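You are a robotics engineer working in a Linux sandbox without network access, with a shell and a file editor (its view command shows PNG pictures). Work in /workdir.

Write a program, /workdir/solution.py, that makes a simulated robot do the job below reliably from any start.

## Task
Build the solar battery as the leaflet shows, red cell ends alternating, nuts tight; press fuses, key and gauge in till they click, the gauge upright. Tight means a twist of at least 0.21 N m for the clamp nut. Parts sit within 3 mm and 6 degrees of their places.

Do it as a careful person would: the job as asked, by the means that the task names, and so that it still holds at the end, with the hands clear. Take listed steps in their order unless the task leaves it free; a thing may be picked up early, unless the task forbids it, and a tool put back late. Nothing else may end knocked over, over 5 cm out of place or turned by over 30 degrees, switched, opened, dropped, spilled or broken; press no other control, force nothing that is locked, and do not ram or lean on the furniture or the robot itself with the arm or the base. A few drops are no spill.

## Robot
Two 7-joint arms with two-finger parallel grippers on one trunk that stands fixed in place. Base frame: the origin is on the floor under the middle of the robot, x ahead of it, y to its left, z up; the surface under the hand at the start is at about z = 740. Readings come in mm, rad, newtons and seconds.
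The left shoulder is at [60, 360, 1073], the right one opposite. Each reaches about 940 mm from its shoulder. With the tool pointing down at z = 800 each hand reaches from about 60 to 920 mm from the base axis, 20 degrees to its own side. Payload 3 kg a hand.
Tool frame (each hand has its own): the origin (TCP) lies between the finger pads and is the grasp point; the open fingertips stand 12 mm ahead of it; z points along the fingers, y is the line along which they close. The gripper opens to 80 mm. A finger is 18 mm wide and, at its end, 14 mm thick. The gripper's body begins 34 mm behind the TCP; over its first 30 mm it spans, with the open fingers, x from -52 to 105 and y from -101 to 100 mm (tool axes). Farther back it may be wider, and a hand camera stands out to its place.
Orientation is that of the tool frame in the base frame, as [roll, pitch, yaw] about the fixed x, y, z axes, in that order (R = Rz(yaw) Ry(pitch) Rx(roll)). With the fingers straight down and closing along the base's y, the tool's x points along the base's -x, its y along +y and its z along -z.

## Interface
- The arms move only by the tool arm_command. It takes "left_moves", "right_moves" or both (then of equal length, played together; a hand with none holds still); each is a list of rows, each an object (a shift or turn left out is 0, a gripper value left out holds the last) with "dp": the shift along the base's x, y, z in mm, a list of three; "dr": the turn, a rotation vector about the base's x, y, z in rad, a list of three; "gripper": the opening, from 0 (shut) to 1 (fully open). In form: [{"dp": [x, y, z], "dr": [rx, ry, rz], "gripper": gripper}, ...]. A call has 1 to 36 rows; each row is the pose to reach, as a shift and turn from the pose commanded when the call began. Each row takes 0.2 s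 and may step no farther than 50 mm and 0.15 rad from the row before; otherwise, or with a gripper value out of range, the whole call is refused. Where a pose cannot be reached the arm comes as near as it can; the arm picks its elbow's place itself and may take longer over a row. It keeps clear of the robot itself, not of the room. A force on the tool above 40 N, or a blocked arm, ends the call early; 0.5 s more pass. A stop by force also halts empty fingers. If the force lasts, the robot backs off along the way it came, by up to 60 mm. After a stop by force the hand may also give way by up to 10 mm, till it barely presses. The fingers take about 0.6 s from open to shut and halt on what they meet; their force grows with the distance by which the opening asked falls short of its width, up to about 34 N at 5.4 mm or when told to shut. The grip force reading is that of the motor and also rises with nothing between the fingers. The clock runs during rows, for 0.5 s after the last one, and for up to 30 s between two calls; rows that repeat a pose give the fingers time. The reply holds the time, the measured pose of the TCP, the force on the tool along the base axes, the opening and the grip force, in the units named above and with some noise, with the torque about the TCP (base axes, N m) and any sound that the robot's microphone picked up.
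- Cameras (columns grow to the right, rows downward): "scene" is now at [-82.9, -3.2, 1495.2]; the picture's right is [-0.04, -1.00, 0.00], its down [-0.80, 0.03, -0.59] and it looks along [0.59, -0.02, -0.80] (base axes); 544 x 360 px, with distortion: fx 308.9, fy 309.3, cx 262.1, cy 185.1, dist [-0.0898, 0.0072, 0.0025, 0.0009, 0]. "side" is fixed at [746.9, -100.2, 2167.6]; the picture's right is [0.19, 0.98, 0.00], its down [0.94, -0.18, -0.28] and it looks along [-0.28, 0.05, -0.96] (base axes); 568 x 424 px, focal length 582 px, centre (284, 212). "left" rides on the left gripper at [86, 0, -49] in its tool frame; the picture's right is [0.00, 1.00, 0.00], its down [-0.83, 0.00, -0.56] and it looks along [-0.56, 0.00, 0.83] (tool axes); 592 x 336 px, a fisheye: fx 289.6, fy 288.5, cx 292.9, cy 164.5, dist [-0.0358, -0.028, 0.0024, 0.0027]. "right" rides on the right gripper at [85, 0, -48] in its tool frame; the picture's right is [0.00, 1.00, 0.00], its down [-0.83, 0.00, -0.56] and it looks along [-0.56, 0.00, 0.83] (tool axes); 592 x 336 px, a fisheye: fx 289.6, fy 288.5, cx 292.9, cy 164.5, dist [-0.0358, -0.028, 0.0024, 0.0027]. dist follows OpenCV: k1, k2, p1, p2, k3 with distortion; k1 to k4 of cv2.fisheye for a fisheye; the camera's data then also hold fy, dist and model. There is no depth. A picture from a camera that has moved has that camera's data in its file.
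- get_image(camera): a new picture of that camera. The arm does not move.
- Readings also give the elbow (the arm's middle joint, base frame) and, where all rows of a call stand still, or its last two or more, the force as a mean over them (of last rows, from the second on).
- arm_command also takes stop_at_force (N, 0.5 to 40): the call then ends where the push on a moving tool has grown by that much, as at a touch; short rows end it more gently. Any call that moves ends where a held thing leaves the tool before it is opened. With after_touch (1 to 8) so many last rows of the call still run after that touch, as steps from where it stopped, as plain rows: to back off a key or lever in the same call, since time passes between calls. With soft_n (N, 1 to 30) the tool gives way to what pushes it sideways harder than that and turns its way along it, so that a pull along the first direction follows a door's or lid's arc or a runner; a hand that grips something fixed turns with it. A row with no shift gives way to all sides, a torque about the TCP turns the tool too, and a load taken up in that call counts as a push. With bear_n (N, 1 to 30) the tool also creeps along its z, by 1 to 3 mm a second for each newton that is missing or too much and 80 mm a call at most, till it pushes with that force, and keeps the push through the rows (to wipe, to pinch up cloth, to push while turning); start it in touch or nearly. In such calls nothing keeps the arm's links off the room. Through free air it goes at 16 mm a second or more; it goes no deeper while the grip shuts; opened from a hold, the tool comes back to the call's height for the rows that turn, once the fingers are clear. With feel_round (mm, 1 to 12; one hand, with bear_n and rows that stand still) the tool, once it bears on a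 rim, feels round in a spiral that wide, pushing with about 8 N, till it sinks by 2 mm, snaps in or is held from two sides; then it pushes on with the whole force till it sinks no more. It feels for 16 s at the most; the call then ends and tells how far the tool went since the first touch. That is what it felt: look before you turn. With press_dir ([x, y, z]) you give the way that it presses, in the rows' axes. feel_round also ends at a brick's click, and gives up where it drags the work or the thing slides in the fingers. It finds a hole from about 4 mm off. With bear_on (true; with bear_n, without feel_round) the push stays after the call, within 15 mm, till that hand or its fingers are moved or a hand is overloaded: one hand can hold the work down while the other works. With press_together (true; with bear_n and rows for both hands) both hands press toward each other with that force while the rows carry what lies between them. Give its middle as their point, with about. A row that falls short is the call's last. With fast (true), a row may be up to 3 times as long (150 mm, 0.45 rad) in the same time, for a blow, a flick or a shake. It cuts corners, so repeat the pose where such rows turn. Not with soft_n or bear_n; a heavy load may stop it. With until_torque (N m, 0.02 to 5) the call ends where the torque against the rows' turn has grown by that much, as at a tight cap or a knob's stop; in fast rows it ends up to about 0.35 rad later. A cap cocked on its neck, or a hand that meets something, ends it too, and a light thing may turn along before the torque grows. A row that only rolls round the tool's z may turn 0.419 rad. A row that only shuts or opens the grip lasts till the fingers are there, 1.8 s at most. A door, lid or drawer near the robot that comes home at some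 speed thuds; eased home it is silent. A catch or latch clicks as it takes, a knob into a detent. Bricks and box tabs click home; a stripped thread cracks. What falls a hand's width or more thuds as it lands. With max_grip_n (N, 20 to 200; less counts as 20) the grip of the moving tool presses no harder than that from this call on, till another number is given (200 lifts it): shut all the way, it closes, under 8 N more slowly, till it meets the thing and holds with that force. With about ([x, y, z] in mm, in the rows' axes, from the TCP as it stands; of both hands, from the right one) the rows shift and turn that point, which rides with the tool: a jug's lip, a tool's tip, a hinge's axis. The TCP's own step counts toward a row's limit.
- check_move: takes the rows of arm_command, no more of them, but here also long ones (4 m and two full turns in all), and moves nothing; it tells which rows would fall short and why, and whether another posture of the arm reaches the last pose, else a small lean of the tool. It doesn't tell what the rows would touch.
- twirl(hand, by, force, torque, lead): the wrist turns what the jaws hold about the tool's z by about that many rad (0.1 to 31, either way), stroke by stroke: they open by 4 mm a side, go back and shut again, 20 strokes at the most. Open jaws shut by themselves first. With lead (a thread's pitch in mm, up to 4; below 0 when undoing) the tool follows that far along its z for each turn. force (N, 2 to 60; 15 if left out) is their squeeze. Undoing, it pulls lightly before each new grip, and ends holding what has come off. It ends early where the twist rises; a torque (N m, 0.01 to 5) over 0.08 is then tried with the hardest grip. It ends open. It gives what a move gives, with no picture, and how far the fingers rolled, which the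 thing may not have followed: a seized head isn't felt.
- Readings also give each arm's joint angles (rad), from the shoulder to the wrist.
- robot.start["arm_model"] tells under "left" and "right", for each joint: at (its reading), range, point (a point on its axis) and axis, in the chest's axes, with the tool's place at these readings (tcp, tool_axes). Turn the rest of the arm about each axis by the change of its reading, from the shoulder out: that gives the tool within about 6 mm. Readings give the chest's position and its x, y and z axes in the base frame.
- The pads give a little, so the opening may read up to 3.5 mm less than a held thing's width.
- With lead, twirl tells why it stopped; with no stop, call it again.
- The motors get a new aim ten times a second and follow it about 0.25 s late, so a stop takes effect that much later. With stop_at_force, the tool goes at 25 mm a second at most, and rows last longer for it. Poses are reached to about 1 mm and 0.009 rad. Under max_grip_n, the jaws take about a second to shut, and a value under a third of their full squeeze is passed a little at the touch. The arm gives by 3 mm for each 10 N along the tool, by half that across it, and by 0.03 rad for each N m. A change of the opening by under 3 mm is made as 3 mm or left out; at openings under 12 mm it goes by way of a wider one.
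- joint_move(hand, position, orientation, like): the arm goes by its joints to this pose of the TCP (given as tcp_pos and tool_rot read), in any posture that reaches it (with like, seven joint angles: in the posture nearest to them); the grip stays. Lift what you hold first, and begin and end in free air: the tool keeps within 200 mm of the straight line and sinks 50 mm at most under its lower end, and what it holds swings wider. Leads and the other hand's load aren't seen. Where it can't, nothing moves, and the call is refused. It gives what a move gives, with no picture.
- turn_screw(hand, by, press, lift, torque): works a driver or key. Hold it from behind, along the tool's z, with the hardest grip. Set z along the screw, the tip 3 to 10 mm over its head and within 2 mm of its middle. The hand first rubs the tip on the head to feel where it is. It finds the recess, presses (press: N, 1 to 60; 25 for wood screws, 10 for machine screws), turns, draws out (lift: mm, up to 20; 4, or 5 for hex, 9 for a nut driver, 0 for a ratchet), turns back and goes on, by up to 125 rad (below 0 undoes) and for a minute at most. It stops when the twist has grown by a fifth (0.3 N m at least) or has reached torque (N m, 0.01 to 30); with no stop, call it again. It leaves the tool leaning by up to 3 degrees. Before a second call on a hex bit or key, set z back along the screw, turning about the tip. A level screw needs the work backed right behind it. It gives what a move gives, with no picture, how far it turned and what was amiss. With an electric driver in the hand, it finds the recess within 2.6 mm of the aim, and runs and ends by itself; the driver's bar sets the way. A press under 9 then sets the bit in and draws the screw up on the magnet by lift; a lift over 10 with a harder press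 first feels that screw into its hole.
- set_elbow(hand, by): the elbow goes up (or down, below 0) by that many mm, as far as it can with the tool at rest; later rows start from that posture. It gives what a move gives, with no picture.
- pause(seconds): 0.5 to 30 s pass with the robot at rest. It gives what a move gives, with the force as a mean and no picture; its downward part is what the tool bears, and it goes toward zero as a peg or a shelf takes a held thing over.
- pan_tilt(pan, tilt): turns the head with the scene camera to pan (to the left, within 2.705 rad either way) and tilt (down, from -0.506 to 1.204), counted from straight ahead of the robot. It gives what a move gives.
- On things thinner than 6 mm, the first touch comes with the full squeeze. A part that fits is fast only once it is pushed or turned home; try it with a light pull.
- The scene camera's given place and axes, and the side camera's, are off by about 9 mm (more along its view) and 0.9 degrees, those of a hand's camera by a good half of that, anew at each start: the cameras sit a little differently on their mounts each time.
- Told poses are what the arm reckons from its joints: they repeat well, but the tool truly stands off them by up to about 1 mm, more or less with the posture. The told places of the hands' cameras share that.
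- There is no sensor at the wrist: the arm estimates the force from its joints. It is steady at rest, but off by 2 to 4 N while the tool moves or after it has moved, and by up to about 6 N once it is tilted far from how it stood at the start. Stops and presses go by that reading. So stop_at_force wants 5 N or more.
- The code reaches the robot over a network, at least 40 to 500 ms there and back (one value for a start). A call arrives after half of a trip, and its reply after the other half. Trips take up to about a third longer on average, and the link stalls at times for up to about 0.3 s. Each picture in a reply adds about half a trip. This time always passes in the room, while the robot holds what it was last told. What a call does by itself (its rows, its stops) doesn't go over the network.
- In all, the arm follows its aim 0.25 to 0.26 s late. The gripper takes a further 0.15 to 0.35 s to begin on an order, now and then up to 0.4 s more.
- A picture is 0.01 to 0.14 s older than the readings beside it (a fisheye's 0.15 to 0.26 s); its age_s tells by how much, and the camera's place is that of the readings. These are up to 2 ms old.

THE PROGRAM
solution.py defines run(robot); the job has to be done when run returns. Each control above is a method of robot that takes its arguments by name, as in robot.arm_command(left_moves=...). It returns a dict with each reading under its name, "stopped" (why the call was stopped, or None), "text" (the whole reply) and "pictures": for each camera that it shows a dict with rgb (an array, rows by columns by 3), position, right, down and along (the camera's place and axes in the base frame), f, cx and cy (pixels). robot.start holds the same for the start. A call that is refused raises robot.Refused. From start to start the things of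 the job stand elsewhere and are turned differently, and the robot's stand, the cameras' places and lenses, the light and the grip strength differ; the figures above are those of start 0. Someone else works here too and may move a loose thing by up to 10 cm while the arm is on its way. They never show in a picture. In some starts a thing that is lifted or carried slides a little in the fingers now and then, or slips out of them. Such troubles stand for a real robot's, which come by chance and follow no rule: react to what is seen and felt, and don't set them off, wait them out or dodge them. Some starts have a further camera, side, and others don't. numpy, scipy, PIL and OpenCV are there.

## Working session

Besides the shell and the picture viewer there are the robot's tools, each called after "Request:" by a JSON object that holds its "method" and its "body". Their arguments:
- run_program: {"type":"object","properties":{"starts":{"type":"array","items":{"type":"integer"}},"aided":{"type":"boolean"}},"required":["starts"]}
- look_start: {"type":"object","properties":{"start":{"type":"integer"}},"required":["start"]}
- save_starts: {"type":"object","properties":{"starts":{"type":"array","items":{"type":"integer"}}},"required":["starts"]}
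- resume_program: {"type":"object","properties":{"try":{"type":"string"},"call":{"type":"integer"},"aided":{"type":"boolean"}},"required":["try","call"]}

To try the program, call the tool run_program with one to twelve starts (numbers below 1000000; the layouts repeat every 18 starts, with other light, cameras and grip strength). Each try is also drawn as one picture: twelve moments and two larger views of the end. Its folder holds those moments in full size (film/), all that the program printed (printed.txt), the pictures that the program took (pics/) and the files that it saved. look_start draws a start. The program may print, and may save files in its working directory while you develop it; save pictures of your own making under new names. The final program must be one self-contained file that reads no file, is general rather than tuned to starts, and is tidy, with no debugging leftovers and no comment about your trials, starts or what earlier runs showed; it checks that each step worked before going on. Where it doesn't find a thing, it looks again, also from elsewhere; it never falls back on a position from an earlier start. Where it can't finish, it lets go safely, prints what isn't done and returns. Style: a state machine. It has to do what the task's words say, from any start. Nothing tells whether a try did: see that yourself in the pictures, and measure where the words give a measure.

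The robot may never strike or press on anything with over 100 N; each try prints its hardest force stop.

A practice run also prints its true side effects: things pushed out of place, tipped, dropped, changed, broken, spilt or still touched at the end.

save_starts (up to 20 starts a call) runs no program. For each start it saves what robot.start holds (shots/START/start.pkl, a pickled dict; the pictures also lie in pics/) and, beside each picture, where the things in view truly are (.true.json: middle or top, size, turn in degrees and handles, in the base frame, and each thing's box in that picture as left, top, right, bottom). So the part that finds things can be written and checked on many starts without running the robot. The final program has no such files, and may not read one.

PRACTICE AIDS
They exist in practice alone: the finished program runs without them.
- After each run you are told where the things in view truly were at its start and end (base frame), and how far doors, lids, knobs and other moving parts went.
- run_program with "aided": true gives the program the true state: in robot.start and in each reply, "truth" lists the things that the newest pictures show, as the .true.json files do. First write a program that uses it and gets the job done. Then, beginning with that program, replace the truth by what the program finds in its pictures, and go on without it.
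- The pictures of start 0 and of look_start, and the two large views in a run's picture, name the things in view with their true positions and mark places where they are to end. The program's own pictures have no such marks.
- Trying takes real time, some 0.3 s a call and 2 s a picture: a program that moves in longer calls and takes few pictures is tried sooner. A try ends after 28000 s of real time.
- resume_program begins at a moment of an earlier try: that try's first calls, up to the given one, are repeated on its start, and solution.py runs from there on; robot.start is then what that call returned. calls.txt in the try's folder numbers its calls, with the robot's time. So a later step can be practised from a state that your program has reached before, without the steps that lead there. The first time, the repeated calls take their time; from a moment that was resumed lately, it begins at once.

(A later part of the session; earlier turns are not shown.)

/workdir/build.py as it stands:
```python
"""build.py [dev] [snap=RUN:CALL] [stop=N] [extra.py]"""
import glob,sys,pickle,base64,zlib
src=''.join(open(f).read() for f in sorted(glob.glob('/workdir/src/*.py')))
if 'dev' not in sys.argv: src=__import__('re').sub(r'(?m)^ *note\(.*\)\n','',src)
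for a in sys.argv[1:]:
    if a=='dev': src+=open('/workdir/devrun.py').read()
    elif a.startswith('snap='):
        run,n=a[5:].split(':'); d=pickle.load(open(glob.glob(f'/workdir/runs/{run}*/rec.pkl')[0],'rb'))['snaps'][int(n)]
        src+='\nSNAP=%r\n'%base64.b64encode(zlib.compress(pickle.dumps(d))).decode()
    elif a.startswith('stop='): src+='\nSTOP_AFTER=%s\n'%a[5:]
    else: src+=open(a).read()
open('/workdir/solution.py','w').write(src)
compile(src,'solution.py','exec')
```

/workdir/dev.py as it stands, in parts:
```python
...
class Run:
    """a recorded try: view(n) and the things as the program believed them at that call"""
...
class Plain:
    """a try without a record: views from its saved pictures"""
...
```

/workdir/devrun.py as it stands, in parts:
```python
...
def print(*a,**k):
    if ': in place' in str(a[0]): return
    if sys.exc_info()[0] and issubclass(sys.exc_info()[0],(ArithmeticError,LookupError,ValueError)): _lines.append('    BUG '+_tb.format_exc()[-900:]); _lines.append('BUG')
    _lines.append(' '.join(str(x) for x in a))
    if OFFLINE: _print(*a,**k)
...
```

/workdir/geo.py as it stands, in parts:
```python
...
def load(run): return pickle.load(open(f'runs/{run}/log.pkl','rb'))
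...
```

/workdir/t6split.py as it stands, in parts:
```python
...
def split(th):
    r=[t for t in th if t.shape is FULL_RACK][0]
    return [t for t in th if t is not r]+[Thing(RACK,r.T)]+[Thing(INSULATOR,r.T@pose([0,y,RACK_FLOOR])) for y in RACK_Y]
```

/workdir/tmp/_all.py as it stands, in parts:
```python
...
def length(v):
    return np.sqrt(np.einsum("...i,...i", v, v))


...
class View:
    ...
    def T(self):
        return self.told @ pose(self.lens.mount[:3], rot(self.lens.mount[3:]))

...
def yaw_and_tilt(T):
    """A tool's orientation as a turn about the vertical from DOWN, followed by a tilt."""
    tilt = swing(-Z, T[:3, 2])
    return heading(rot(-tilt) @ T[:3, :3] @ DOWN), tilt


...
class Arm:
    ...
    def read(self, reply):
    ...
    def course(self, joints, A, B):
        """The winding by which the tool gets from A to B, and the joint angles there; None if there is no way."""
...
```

View /workdir/runs/030_start105/film.png

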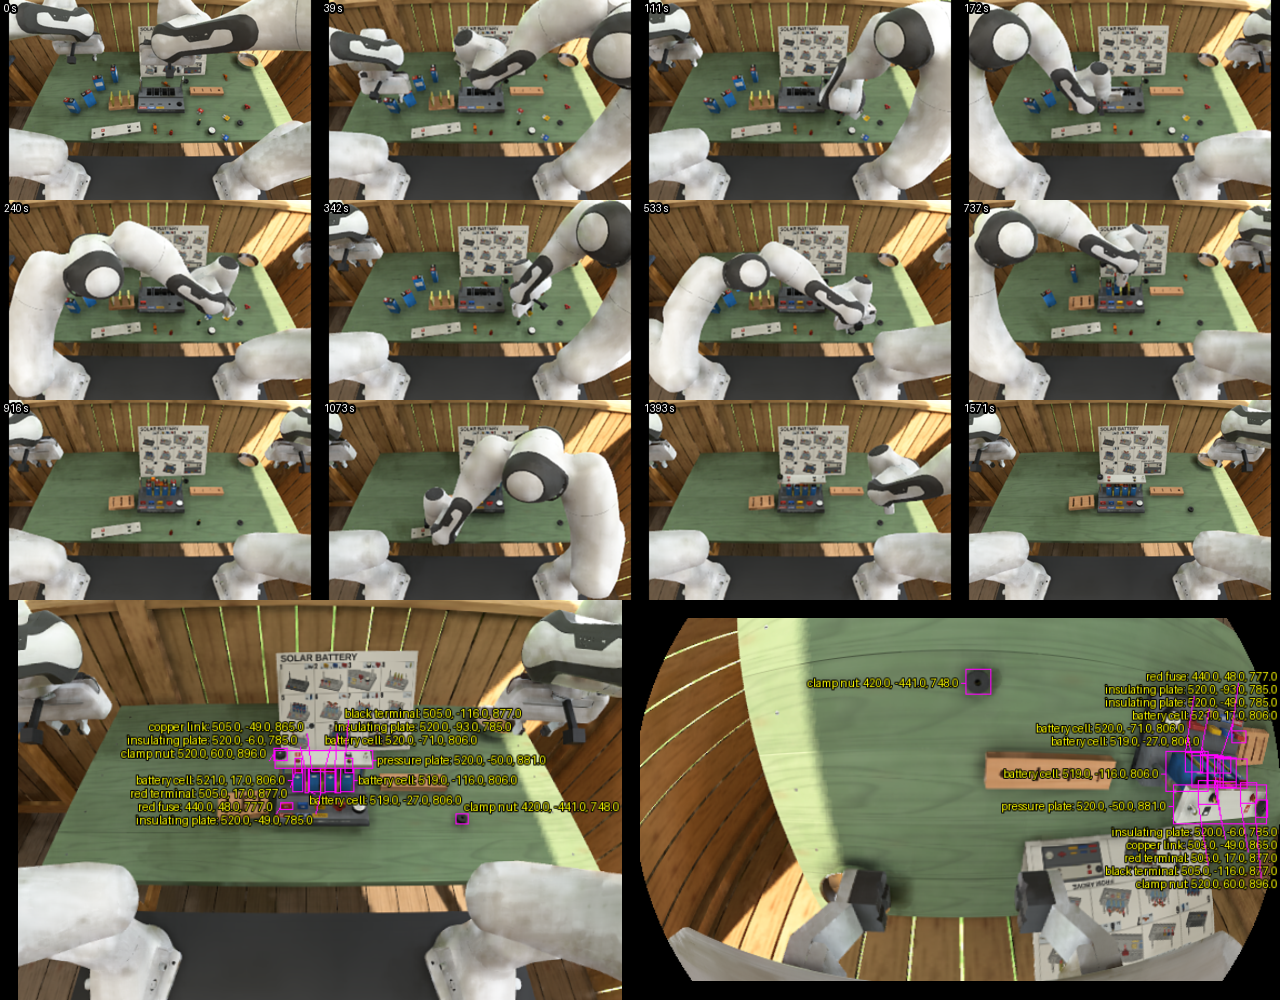

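```bash
cd /workdir; export OMP_NUM_THREADS=1 OPENBLAS_NUM_THREADS=1; cat > t56.py <<'E'
from dev import *
import dev; dev.note=lambda *a:None
R=Run(sys.argv[1]); side=sys.argv[2]
class Rb: start=R.log[0][2]
arm=Arm(Rb,side); print(arm.limits.T, arm.ready[0])
for n in range(int(sys.argv[3]),int(sys.argv[4])+1):
    nm,kw,r=R.log[n-R.n0]
    if nm=='get_image' or not (side+'_moves' in kw or kw.get('hand')==side): continue
    arm.read(r); c=arm.course(*arm.ready,arm.T); yaw,tilt=yaw_and_tilt(arm.T)
    print(n,nm[:5],arm.T[:3,3].round(),'yaw',round(yaw,2),'tilt',length(tilt).round(2),'q',arm.joints,'usual',c and c[1],'OUT'*('out of reach' in r['text']))
E
python3 t56.py 025_start87 right 572 612
```

```text
[[-2.86 -1.73 -2.86  0.1  -2.86 -0.58 -3.65]
 [ 2.86  1.73  2.86  3.04  2.86  3.12  2.08]] [ 0.33 -0.48 -0.3   2.52 -0.16  1.08  0.13]
572 arm_c [520.  61. 906.] yaw 1.62 tilt 0.0 q [ 0.61  0.43  0.13  1.93 -0.08  0.79 -0.83] usual [ 0.81  0.43 -0.08  1.93  0.04  0.79 -0.91] 
573 twirl [520.  61. 906.] yaw 1.6 tilt 0.0 q [ 0.61  0.43  0.14  1.93 -0.08  0.79 -0.81] usual [ 0.81  0.43 -0.08  1.93  0.04  0.79 -0.88] 
574 arm_c [520.  61. 906.] yaw 1.6 tilt 0.0 q [ 0.61  0.43  0.14  1.93 -0.08  0.79 -0.81] usual [ 0.81  0.43 -0.08  1.93  0.04  0.79 -0.88] 
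575 arm_c [520.  61. 906.] yaw 1.6 tilt 0.0 q [ 0.61  0.43  0.14  1.93 -0.08  0.79 -0.81] usual [ 0.81  0.43 -0.08  1.93  0.04  0.79 -0.89] 
576 arm_c [520.  61. 906.] yaw 1.35 tilt 0.0 q [ 0.65  0.43  0.1   1.93 -0.06  0.79 -0.57] usual [ 0.79  0.43 -0.06  1.93  0.03  0.79 -0.63] 
577 arm_c [520.  61. 906.] yaw 1.34 tilt 0.0 q [ 0.65  0.43  0.1   1.93 -0.06  0.79 -0.56] usual [ 0.79  0.43 -0.05  1.93  0.03  0.79 -0.62] 
579 arm_c [520.  60. 982.] yaw 1.34 tilt 0.0 q [ 0.64  0.32  0.11  1.89 -0.04  0.94 -0.57] usual [ 0.81  0.31 -0.08  1.89  0.03  0.94 -0.62] 
581 arm_c [ 393. -336.  990.] yaw 1.57 tilt 0.0 q [ 0.5  -0.62 -0.47  2.83 -0.34  0.91 -1.24] usual [ 0.59 -0.65 -0.55  2.83 -0.4   0.92 -1.19] 
582 arm_c [ 334. -468.  867.] yaw 3.14 tilt 0.0 q [ 0.55 -0.58 -1.22  2.98 -1.01  0.65 -2.85] usual None 
584 arm_c [ 334. -470.  809.] yaw -3.14 tilt 0.0 q [ 1.38 -0.04 -1.86  3.02 -0.34  0.12 -3.29] usual None OUT
585 arm_c [ 336. -470.  826.] yaw 3.14 tilt 0.0 q [ 2.37  0.09 -2.69  3.03  0.19  0.19 -3.64] usual None OUT
586 arm_c [ 336. -470.  932.] yaw 3.0 tilt 0.01 q [ 2.4   0.6  -2.68  3.    0.38  0.73 -3.64] usual [ 0.49 -0.91 -1.06  2.94 -0.94  1.03 -2.71] 
587 arm_c [ 336. -469.  982.] yaw 3.0 tilt 0.01 q [ 2.39  0.75 -2.71  2.94  0.35  0.94 -3.64] usual [ 0.52 -1.08 -0.95  2.88 -0.87  1.25 -2.7 ] 
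588 joint [ 336. -469.  982.] yaw 3.0 tilt 0.01 q [ 0.51 -1.07 -0.94  2.89 -0.85  1.23 -2.71] usual [ 0.52 -1.08 -0.95  2.89 -0.87  1.25 -2.7 ] 
589 arm_c [ 336. -468. 1054.] yaw 0.04 tilt 0.21 q [-0.12 -0.83 -0.35  2.81 -0.05  1.16 -0.38] usual [ 0.11 -0.91 -0.57  2.8  -0.24  1.19 -0.21] 
590 arm_c [ 335. -466.  935.] yaw -1.8 tilt 0.35 q [-0.46 -0.51 -0.05  2.96  0.42  0.83  0.98] usual None 
592 arm_c [ 333. -467.  934.] yaw -0.5 tilt 0.35 q [-0.32 -0.35 -0.08  2.79  0.01  1.05  0.1 ] usual [ 0.09 -0.39 -0.52  2.78 -0.16  1.06  0.25] 
594 arm_c [ 333. -467.  985.] yaw -0.5 tilt 0.35 q [-0.32 -0.46 -0.08  2.73  0.01  1.22  0.12] usual [ 0.08 -0.52 -0.48  2.73 -0.17  1.24  0.28] 
595 joint [ 332. -468.  985.] yaw -0.5 tilt 0.35 q [ 0.05 -0.51 -0.46  2.73 -0.16  1.23  0.27] usual [ 0.08 -0.52 -0.48  2.73 -0.17  1.23  0.28] 
596 arm_c [ 333. -470.  934.] yaw 0.8 tilt 0.35 q [ 0.21 -0.5  -0.48  2.88 -0.63  1.01 -0.58] usual [ 0.22 -0.51 -0.5   2.88 -0.64  1.02 -0.58] 
598 arm_c [ 334. -469.  868.] yaw 2.62 tilt 0.02 q [ 0.56 -0.58 -1.23  2.96 -0.98  0.67 -2.35] usual None 
600 arm_c [ 334. -469.  796.] yaw 2.61 tilt 0.02 q [ 0.19  0.09 -0.43  2.99  0.53  0.1  -3.37] usual None 
602 arm_c [ 334. -469.  790.] yaw 2.6 tilt 0.02 q [ 0.1   0.13 -0.28  2.96  0.72  0.08 -3.51] usual None 
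603 arm_c [ 333. -469.  756.] yaw 2.6 tilt 0.02 q [-0.36  0.29  0.19  2.9   0.89 -0.05 -3.66] usual None 
605 arm_c [ 333. -468.  756.] yaw 2.6 tilt 0.02 q [-0.36  0.29  0.19  2.9   0.89 -0.05 -3.66] usual None 
607 arm_c [ 333. -469.  867.] yaw 2.6 tilt 0.02 q [ 0.09 -0.34 -0.62  3.03 -0.43  0.44 -2.71] usual None 
608 arm_c [ 519. -160.  989.] yaw 2.62 tilt 0.01 q [ 0.58 -0.03 -0.17  2.33  0.    0.84 -2.21] usual [ 0.93 -0.04 -0.51  2.34 -0.02  0.83 -2.18] 
610 arm_c [ 502. -146. 1020.] yaw -0.3 tilt 0.36 q [ 0.43 -0.18 -0.04  2.48  0.46  0.68  0.35] usual [ 0.61 -0.19 -0.21  2.49  0.41  0.66  0.38] 
611 arm_c [ 493. -139. 1037.] yaw -1.8 tilt 0.55 q [ 0.33 -0.25  0.05  2.52  0.78  0.68  1.61] usual [ 0.43 -0.25 -0.04  2.53  0.75  0.66  1.63] 
```

```bash
cd /workdir; export OMP_NUM_THREADS=1 OPENBLAS_NUM_THREADS=1; cat > t57.py <<'E'
# how close to a shoulder the hands have gone at table height, and what the joints did
import pickle,glob,numpy as np,sys
from scipy.spatial.transform import Rotation as Ro
rows=[]
for f in sorted(glob.glob('runs/02[35]_*/rec.pkl')+glob.glob('runs/01[678]_*/rec.pkl')):
    d=pickle.load(open(f,'rb'))
    for n,(nm,kw,r) in enumerate(d['log']):
        for a,s in (('left',1),('right',-1)):
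            if a+'_moves' in kw:
                z=Ro.from_euler('xyz',r[a+'_tool_rot']).as_matrix()[:,2]; p=np.array(r[a+'_tcp_pos']); w=p-200*z
                D=np.hypot(w[0]-60,w[1]-360*s); q=np.array(r[a+'_joint angles']); out='out of reach' in r['text'] or 'blocked' in r['text']
                shut=kw[a+'_moves'][0].get('gripper')==0 and p[2]<850
                if out or (shut and D<345): rows.append((round(D),f.split('/')[1],n+d['n0'],a,p.round().tolist(),q[[2,3,4,5]].round(2).tolist(),'OUT '+r['text'].split('row')[-1][:60].replace('\n',' ') if out else ''))
for r in sorted(rows): print(*r)
E
python3 t57.py | cut -c1-170; ls runs/030_start101/pics/*t.png | tail -45 | xargs -n1 basename | tr '\n' ' '
```

```text
295 025_start87 584 right [334.0, -470.0, 809.0] [-1.86, 3.02, -0.34, 0.12] OUT  2: joint 4 at its end (1 is at the shoulder); short by 12.0
297 025_start87 585 right [336.0, -470.0, 826.0] [-2.69, 3.03, 0.19, 0.19] OUT  2: joint 4, 7 at its end (1 is at the shoulder); short by 1
297 025_start87 605 right [333.0, -468.0, 756.0] [0.19, 2.9, 0.88, -0.05] 
308 023_start69 90 right [258.0, -368.0, 758.0] [-0.04, 2.9, -0.2, 0.61] 
309 025_start87 88 right [258.0, -368.0, 755.0] [-0.34, 2.88, 0.39, 0.64] 
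313 025_start85 174 right [358.0, -455.0, 758.0] [-0.04, 2.92, -0.07, -0.07] 
314 017_start43 188 right [366.0, -452.0, 758.0] [-0.56, 2.8, -1.15, -0.01] 
316 025_start79 328 left [383.0, 194.0, 815.0] [0.59, 2.74, -1.68, 0.21] 
316 025_start83 593 right [271.0, -251.0, 761.0] [-2.29, 2.89, -0.41, 0.48] 
317 017_start43 151 right [315.0, -367.0, 756.0] [-0.66, 2.87, 0.72, 0.43] 
317 017_start44 462 left [326.0, 391.0, 838.0] [0.25, 2.93, 0.62, 0.7] 
317 025_start79 150 right [318.0, -367.0, 755.0] [-0.64, 2.87, 0.73, 0.42] 
318 016_start26 414 left [325.0, 392.0, 838.0] [-0.38, 2.94, 0.49, 0.66] 
318 018_start61 149 right [318.0, -367.0, 756.0] [-0.52, 2.88, 0.6, 0.38] 
318 023_start77 267 left [436.0, 401.0, 814.0] [0.03, 2.56, -2.22, -0.06] 
318 025_start80 400 left [326.0, 392.0, 839.0] [-0.1, 2.94, 0.56, 0.68] 
319 017_start38 597 right [373.0, -286.0, 757.0] [-0.02, 2.9, -0.04, -0.07] 
319 023_start74 618 right [372.0, -286.0, 756.0] [0.09, 2.85, 0.74, -0.04] 
320 017_start41 256 left [438.0, 401.0, 815.0] [0.08, 2.57, -2.17, -0.05] 
320 018_start59 255 left [436.0, 399.0, 814.0] [-0.04, 2.57, -2.16, -0.06] 
320 023_start67 496 right [328.0, -322.0, 760.0] [0.16, 2.82, -0.96, 0.52] 
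320 025_start79 112 right [322.0, -242.0, 756.0] [-2.27, 2.89, 0.2, 0.21] 
321 018_start54 92 right [386.0, -253.0, 754.0] [-0.4, 2.67, 1.72, 0.24] 
321 025_start92 702 right [373.0, -286.0, 757.0] [0.07, 2.87, 0.58, -0.04] 
321 025_start95 276 left [436.0, 401.0, 814.0] [0.0, 2.57, -2.16, -0.07] 
322 016_start31 456 right [329.0, -321.0, 759.0] [0.18, 2.82, -0.96, 0.52] 
322 016_start36 594 right [340.0, -461.0, 756.0] [-0.55, 2.78, 1.26, 0.48] 
322 017_start49 505 right [328.0, -321.0, 760.0] [0.1, 2.82, -0.93, 0.51] 
322 025_start85 483 right [329.0, -322.0, 760.0] [0.02, 2.82, -0.9, 0.5] 
323 017_start45 683 right [360.0, -240.0, 757.0] [0.08, 2.88, 0.33, -0.05] 
323 023_start72 90 right [386.0, -254.0, 754.0] [-0.31, 2.67, 1.67, 0.2] 
324 017_start45 447 right [320.0, -222.0, 837.0] [-0.53, 2.95, -0.26, 0.46] 
324 018_start57 575 left [356.0, 196.0, 755.0] [0.61, 2.82, 0.78, -0.14] 
324 018_start60 89 right [351.0, -430.0, 755.0] [-2.42, 2.89, -0.09, 0.13] 
324 018_start65 51 right [341.0, -128.0, 755.0] [-0.65, 2.64, 1.89, 0.45] 
324 025_start89 420 right [340.0, -260.0, 760.0] [-0.06, 2.82, -0.97, 0.32] 
325 016_start33 583 right [380.0, -300.0, 757.0] [-0.05, 2.88, -0.34, -0.04] 
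325 017_start42 91 right [351.0, -430.0, 755.0] [-2.43, 2.89, 0.0, 0.13] 
325 017_start43 208 right [351.0, -413.0, 757.0] [-0.7, 2.79, 1.16, 0.41] 
325 023_start69 51 right [411.0, -264.0, 756.0] [2.22, 2.83, -0.32, -0.24] 
325 025_start90 92 right [387.0, -253.0, 755.0] [-0.36, 2.67, 1.65, 0.22] 
326 017_start42 443 right [355.0, -356.0, 759.0] [-0.04, 2.9, 0.13, 0.17] 
326 017_start48 236 right [386.0, -354.0, 768.0] [-0.05, 2.87, 0.58, 0.02] 
326 023_start71 269 left [359.0, 290.0, 813.0] [0.26, 2.93, -0.42, 0.31] 
327 017_start53 277 left [359.0, 290.0, 813.0] [0.26, 2.92, -0.4, 0.33] 
327 023_start66 236 right [387.0, -355.0, 768.0] [-0.03, 2.87, 0.49, 0.02] 
327 023_start69 681 right [381.0, -301.0, 757.0] [0.04, 2.88, 0.02, -0.04] 
327 025_start89 254 left [359.0, 289.0, 813.0] [-0.17, 2.92, -0.41, 0.32] 
328 023_start67 292 left [347.0, 310.0, 814.0] [-0.1, 2.91, -0.56, 0.48] 
330 023_start69 583 right [336.0, -243.0, 776.0] [0.08, 2.9, -0.19, 0.23] 
330 025_start87 517 right [336.0, -243.0, 776.0] [-0.06, 2.9, -0.07, 0.23] 
331 016_start33 491 right [337.0, -241.0, 775.0] [0.13, 2.89, -0.24, 0.23] 
331 016_start36 405 left [320.0, 202.0, 837.0] [0.31, 2.94, 0.13, 0.44] 
331 018_start59 470 left [358.0, 355.0, 838.0] [0.06, 2.91, 0.52, 0.55] 
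331 023_start77 419 left [358.0, 355.0, 838.0] [0.36, 2.91, 0.57, 0.56] 
331 025_start80 529 left [344.0, 187.0, 754.0] [-0.08, 2.84, -0.56, -0.03] 
332 025_start85 590 right [380.0, -260.0, 757.0] [0.02, 2.87, -0.12, -0.05] 
332 025_start95 476 left [359.0, 355.0, 838.0] [0.02, 2.91, 0.5, 0.55] 
333 025_start79 546 right [357.0, -294.0, 777.0] [0.08, 2.89, 0.1, 0.22] 
334 016_start26 542 left [345.0, 187.0, 755.0] [-0.04, 2.85, -0.38, -0.02] 
334 017_start43 314 left [392.0, 286.0, 814.0] [-0.06, 2.87, 0.74, 0.21] 
334 017_start44 592 left [343.0, 186.0, 753.0] [-0.02, 2.84, -0.46, -0.02] 
334 017_start45 649 right [303.0, -411.0, 757.0] [-0.06, 2.85, -0.13, 0.5] 
334 017_start49 618 right [380.0, -260.0, 756.0] [0.03, 2.86, 0.2, -0.04] 
334 018_start60 674 right [381.0, -228.0, 755.0] [-0.7, 2.68, 1.62, 0.52] 
334 023_start72 285 right [321.0, -220.0, 770.0] [-0.16, 2.83, 0.79, 0.39] 
335 016_start31 622 right [381.0, -260.0, 756.0] [0.1, 2.86, 0.17, -0.03] 
335 017_start43 524 right [358.0, -293.0, 776.0] [-0.05, 2.88, 0.19, 0.23] 
335 023_start67 601 right [380.0, -260.0, 757.0] [0.02, 2.86, -0.21, -0.02] 
335 023_start71 49 right [314.0, -392.0, 758.0] [-0.79, 2.79, 0.82, 0.66] 
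335 025_start80 231 right [326.0, -210.0, 769.0] [0.17, 2.87, -0.28, 0.22] 
336 016_start21 344 left [346.0, 535.0, 836.0] [-0.5, 2.92, -0.08, 0.26] 
336 016_start35 50 right [312.0, -390.0, 755.0] [-0.69, 2.79, 0.77, 0.65] 
336 017_start38 506 right [323.0, -272.0, 776.0] [0.14, 2.88, -0.22, 0.41] 
336 023_start74 542 right [323.0, -272.0, 778.0] [0.12, 2.88, -0.19, 0.42] 
336 023_start75 396 left [346.0, 535.0, 835.0] [-0.52, 2.92, -0.1, 0.27] 
336 025_start93 378 left [346.0, 536.0, 836.0] [-0.54, 2.92, -0.05, 0.26] 
337 016_start33 132 right [376.0, -397.0, 755.0] [-0.09, 2.82, -0.68, 0.15] 
337 017_start44 503 right [388.0, -284.0, 757.0] [0.03, 2.85, 0.2, -0.02] 
337 017_start53 50 right [313.0, -391.0, 756.0] [-2.3, 2.82, -0.53, 0.55] 
337 018_start57 388 left [347.0, 537.0, 835.0] [-0.72, 2.92, -0.13, 0.26] 
337 025_start89 50 right [314.0, -391.0, 755.0] [-0.75, 2.78, 0.82, 0.66] 
338 016_start31 269 left [366.0, 269.0, 812.0] [-0.09, 2.9, -0.34, 0.32] 
338 025_start80 442 right [388.0, -285.0, 757.0] [-0.0, 2.85, -0.1, -0.01] 
338 025_start92 582 right [323.0, -271.0, 777.0] [-0.11, 2.87, 0.03, 0.42] 
339 016_start26 455 right [390.0, -283.0, 757.0] [-0.0, 2.83, 0.48, 0.0] 
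339 023_start67 272 left [365.0, 269.0, 814.0] [-0.08, 2.89, -0.33, 0.34] 
339 025_start85 259 left [365.0, 270.0, 814.0] [0.1, 2.89, -0.36, 0.34] 
340 016_start23 216 right [368.0, -216.0, 768.0] [0.01, 2.86, 0.13, 0.02] 
340 017_start49 312 left [365.0, 269.0, 814.0] [-0.1, 2.89, -0.34, 0.34] 
340 018_start58 495 left [399.0, 362.0, 787.0] [-0.02, 2.88, 0.01, 0.09] 
341 016_start36 614 right [360.0, -520.0, 754.0] [-0.04, 2.8, 0.63, 0.02] 
342 017_start49 420 left [377.0, 405.0, 836.0] [-0.36, 2.9, -0.23, 0.42] 
342 018_start60 420 left [404.0, 276.0, 837.0] [0.18, 2.87, 0.59, 0.24] 
342 025_start79 618 right [401.0, -352.0, 757.0] [0.02, 2.84, 0.04, -0.01] 
343 016_start31 373 left [377.0, 405.0, 837.0] [-0.37, 2.89, -0.24, 0.43] 
343 017_start43 598 right [402.0, -351.0, 757.0] [-0.01, 2.84, 0.04, -0.01] 
344 017_start49 225 right [355.0, -455.0, 757.0] [-0.27, 2.82, 0.44, 0.24] 
344 023_start71 289 left [393.0, 208.0, 813.0] [0.32, 2.83, 0.71, 0.09] 
344 025_start89 274 left [392.0, 207.0, 814.0] [-0.09, 2.81, 0.92, 0.13] 
557 018_start57 557 right [214.0, 189.0, 988.0] [1.88, 2.11, 0.65, 0.94] OUT  20: the arm would meet the other arm; short by 35.0 mm and 
429_left.png 432_left.png 434_left.png 437_left.png 439_left.png 442_left.png 444_left.png 448_left.png 450_left.png 454_left.png 457_left.png 460_left.png 462_left.png 467_left.png 469_left.png 471_left.png 473_left.png 476_left.png 479_left.png 481_left.png 484_left.png 486_left.png 493_left.png 495_left.png 498_left.png 501_left.png 503_left.png 506_left.png 511_left.png 513_left.png 517_left.png 519_left.png 522_left.png 524_left.png 526_left.png 528_left.png 532_left.png 536_left.png 538_left.png 542_left.png 544_left.png 547_left.png 549_left.png 551_left.png 553_left.png 
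```

View /workdir/runs/030_start101/film.png

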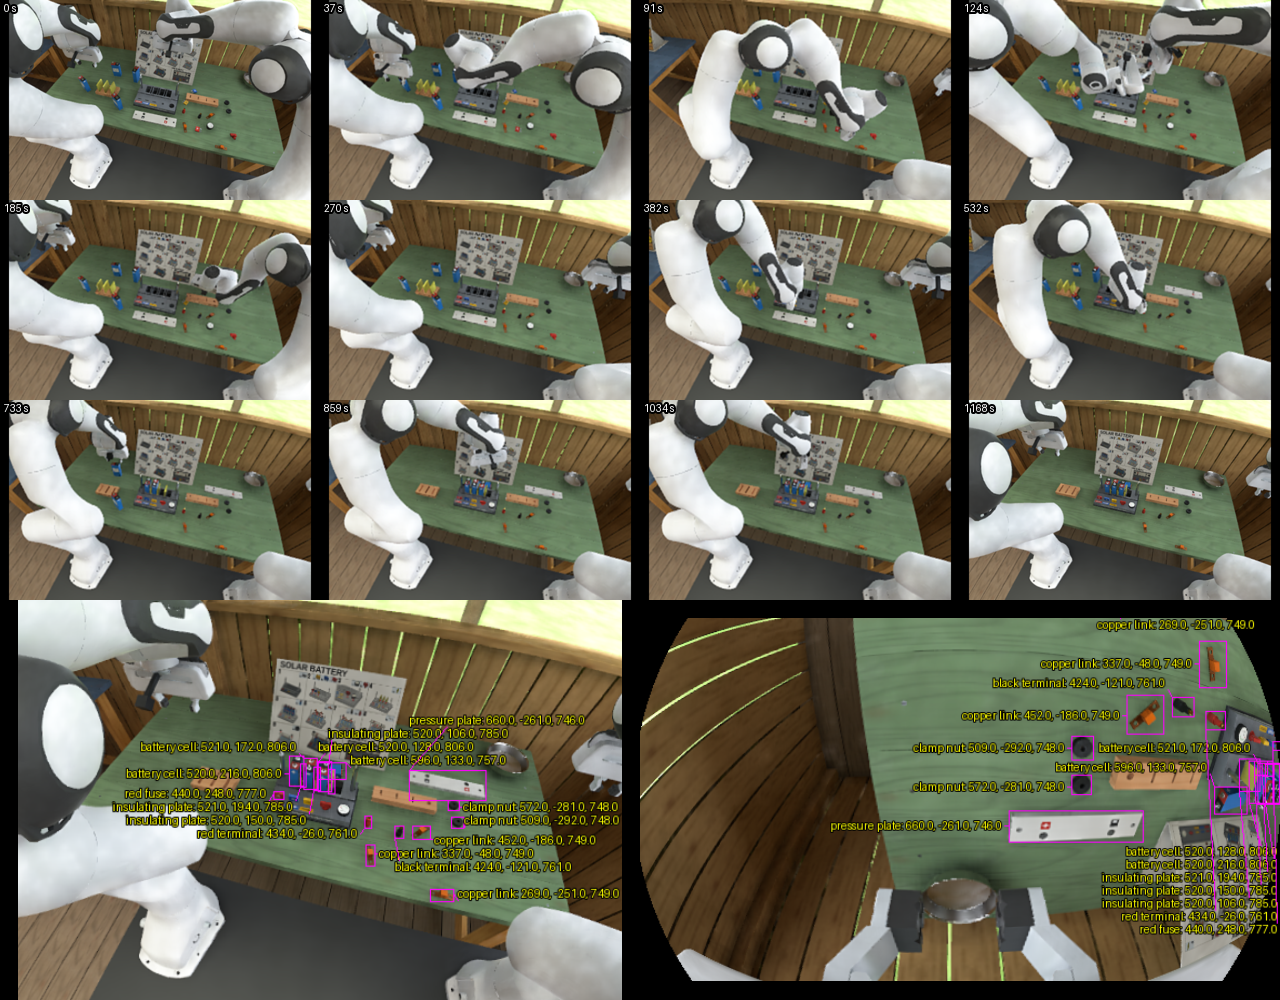

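```bash
cd /workdir; export OMP_NUM_THREADS=1 OPENBLAS_NUM_THREADS=1; ls runs/030_start101/pics/*t.png | xargs -n1 basename | awk -F_ '$1>340{printf "%s ",$0}' | sed 's/_left.png/L/g; s/_right.png/R/g'; echo; sed -n '345,420p' runs/030_start101/calls.txt | awk '{printf "%s:%s:%s ",$1,$2,substr($4,1,3)}'; cat > t58.py <<'E'
from dev import *
R=Plain('030_start101')
ns=R.ns[-6:]
ims=[cv2.imread(R.files[n][1][:-5]+'.png')[::-1,::-1] for n in ns]
cv2.imwrite('tmp/a.png',np.vstack([np.hstack(ims[i:i+2]) for i in (0,2,4)]))
E
python3 t58.py
```

```text
341L 344L 346L 350L 352L 356L 358L 360L 362L 364L 367L 369L 372L 374L 377L 379L 383L 385L 387L 390L 393L 395L 398L 400L 404L 406L 410L 412L 415L 417L 421L 423L 427L 429L 432L 434L 437L 439L 442L 444L 448L 450L 454L 457L 460L 462L 467L 469L 471L 473L 476L 479L 481L 484L 486L 493L 495L 498L 501L 503L 506L 511L 513L 517L 519L 522L 524L 526L 528L 532L 536L 538L 542L 544L 547L 549L 551L 553L 
345:626.4:get 346:627.9:arm 347:628.1:get 348:629.5:arm 349:632.0:arm 350:632.2:get 351:634.2:arm 352:634.4:get 353:636.5:arm 354:640.4:arm 355:640.6:get 356:642.4:arm 357:642.6:get 358:644.0:arm 359:649.0:arm 360:650.7:arm 361:651.0:get 362:652.8:arm 363:653.0:get 364:659.9:arm 365:661.2:arm 366:661.4:get 367:663.0:arm 368:663.2:get 369:664.6:arm 370:667.0:arm 371:667.3:get 372:669.6:arm 373:669.8:get 374:671.9:arm 375:677.7:arm 376:679.7:arm 377:680.0:get 378:681.8:arm 379:682.0:get 380:683.4:arm 381:688.4:arm 382:690.0:arm 383:690.2:get 384:692.0:arm 385:692.2:get 386:696.6:arm 387:696.8:get 388:698.4:arm 389:698.6:get 390:700.0:arm 391:702.5:arm 392:702.8:get 393:704.9:arm 394:705.1:get 395:707.2:arm 396:711.6:arm 397:711.8:get 398:713.6:arm 399:713.8:get 400:715.2:arm 401:720.5:arm 402:722.0:arm 403:722.2:get 404:724.0:arm 405:724.2:get 406:726.5:arm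 407:728.0:joi 408:731.7:arm 409:731.9:get 410:733.5:arm 411:733.7:get 412:735.0:arm 413:737.5:arm 414:737.7:get 415:739.8:arm 416:740.0:get 417:742.1:arm 418:744.9:arm 419:746.8:arm 420:749.9:arm 
```

View /workdir/tmp/a.png

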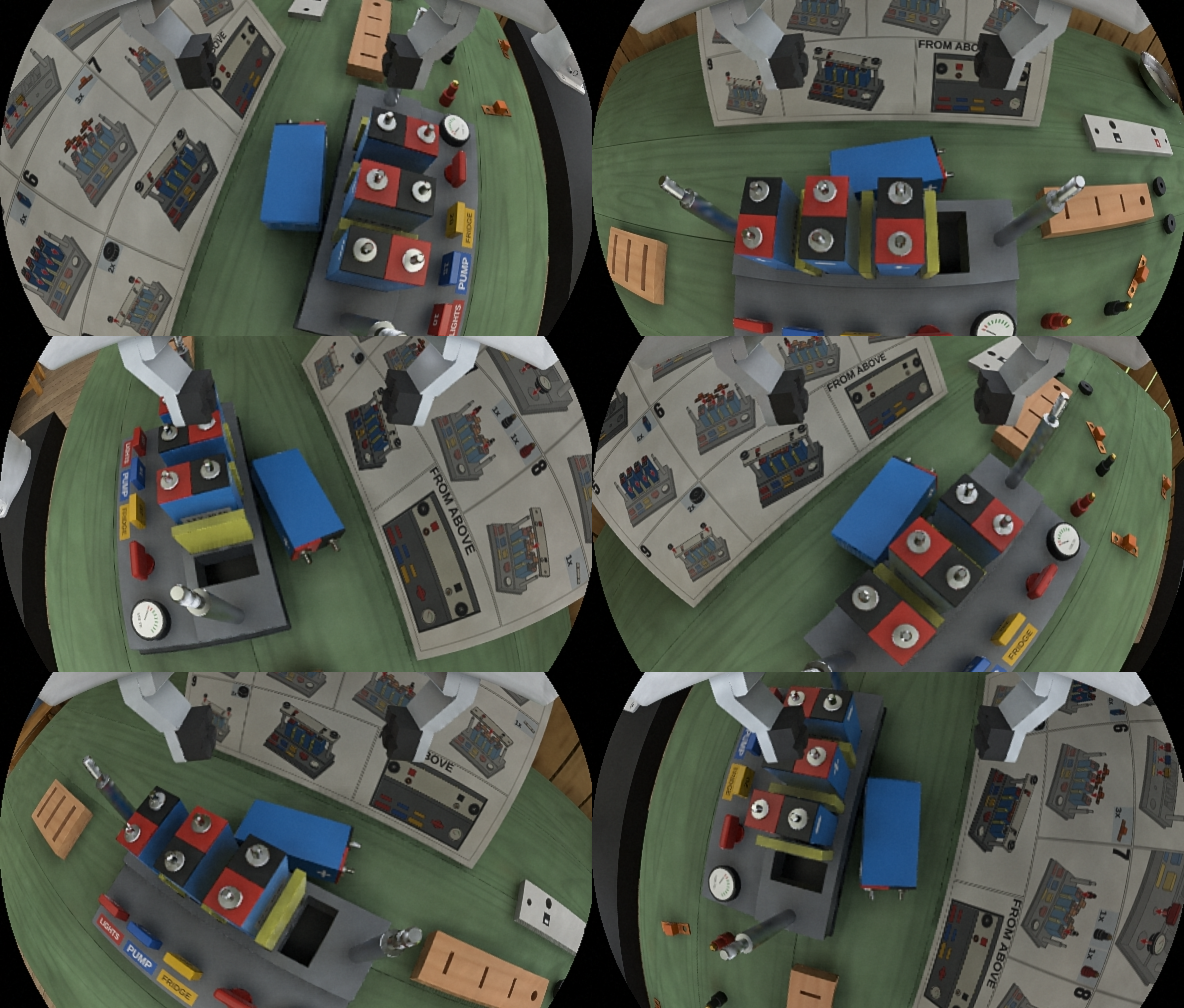

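Request:
{"method": "save_starts", "body": {"starts": [101,105]}}

```text
shots/101: start.pkl, pics/000_scene.true.json, pics/000_right.true.json, pics/000_left.true.json, pics/000_side.true.json
shots/105: start.pkl, pics/000_scene.true.json, pics/000_right.true.json, pics/000_left.true.json, pics/000_side.true.json
```

```bash
cd /workdir; export OMP_NUM_THREADS=1 OPENBLAS_NUM_THREADS=1; cat rehearse.py | head -30; cat t35.py; sed -n '420,502p' runs/030_start101/calls.txt | awk '{printf "%s:%s ",$1,substr($4,1,3)}'
```

```text
"""job_at(RUN, snap_call, call): the Job as it was (things from the snapshot, arms from the log)"""
import sys,types,pickle,glob,os
os.system('cd /workdir; cp solution.py tmp/_keep.py; python3 build.py dev; cp solution.py tmp/_devsol.py; cp tmp/_keep.py solution.py')
mod=types.ModuleType('solution'); sys.modules['solution']=mod; G=mod.__dict__
exec(compile(open('/workdir/tmp/_devsol.py').read(),'/workdir/tmp/_devsol.py','exec'),G); G['OFFLINE']=True; globals().update({k:v for k,v in G.items() if not k.startswith('__')})
def job_at(run,snap,call=None):
    d=pickle.load(open(glob.glob(f'/workdir/runs/{run}*/rec.pkl')[0],'rb')); s=d['snaps'][snap]
    class Rb: start=s['start']; Refused=KeyError; n=snap; snaps={}; events=[]
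    j=Job(Rb); restore(j,s); j.log=d['log']; j.n0=d['n0']
    if call: state_at(j,call)
    return j
def state_at(j,call):
    r=[r for _,_,r in j.log[:call+1-j.n0] if 'left_tcp_pos' in r][-1]
    for a in j.arms: a.read(r)
def todo(j): return [s for s in j.steps if not s.part]
# last snapshots: plan offline.  t35.py RUN[:snap]...
from rehearse import *
import time
for a in sys.argv[1:]:
    run,_,k=a.partition(':')
    d=pickle.load(open(glob.glob(f'runs/{run}*/rec.pkl')[0],'rb')); ks=sorted(d['snaps'])
    def ok(k):
        j=job_at(run,k); st=todo(j)[0]; return not j.lost and st.shape not in j.missing()
    k=int(k) if k else next(k for k in ks[::-1] if ok(k))
    j=job_at(run,k); st=todo(j)[0]; j.things+=j.lost
    print('==',run,k,st.shape.name)
    for p in [t for t in j.things if t.shape is st.shape and not t.fitted]:
        p.T=shifted(p.T,Z*max(0,TABLE_Z-foot_of(p)))
        P=Planner(j.arms,[t for t in j.things if t is not p],Counter())
        print('  part',p.middle.round(0),'in case',apply(inv(j.case.T),p.middle).round(0),'up',p.T[2,:3].round(2),'foot',round(foot_of(p)-TABLE_Z),'own',len(P.holds(p.T,p.shape.grips))//2,'pinch',len(P.holds(p.T,pinches(p)))//2,'ease',P.ease(p),[(t.shape.name,round(things_gap(t,p))) for t in j.things if t is not p and things_gap(t,p)<19])
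    t0=time.time(); pl=next_plan(j.arms,j.things,st,j.case,j.on_table,0)
    print('  plan',pl and (pl.part.shape.name,[(h.arm.name,round(h.grip.width),h.grip.rough,(pl.part.T@h.grip.T)[:3,2].round(2)) for h in pl.holds],pl.target[:3,3].round(0)),round(time.time()-t0,1))
420:arm 421:get 422:arm 423:get 424:arm 425:get 426:arm 427:get 428:arm 429:get 430:arm 431:arm 432:get 433:arm 434:get 435:arm 436:arm 437:get 438:arm 439:get 440:arm 441:arm 442:arm 443:arm 444:arm 445:get 446:arm 447:get 448:arm 449:arm 450:get 451:arm 452:get 453:arm 454:get 455:arm 456:arm 457:get 458:arm 459:joi 460:arm 461:get 462:arm 463:get 464:arm 465:joi 466:arm 467:get 468:arm 469:get 470:arm 471:get 472:arm 473:get 474:arm 475:get 476:arm 477:get 478:arm 479:arm 480:get 481:arm 482:joi 483:arm 484:get 485:arm 486:get 487:arm 488:joi 489:arm 490:get 491:arm 492:get 493:arm 494:get 495:arm 496:get 497:arm 498:get 499:arm 500:get 501:arm 502:arm 
```

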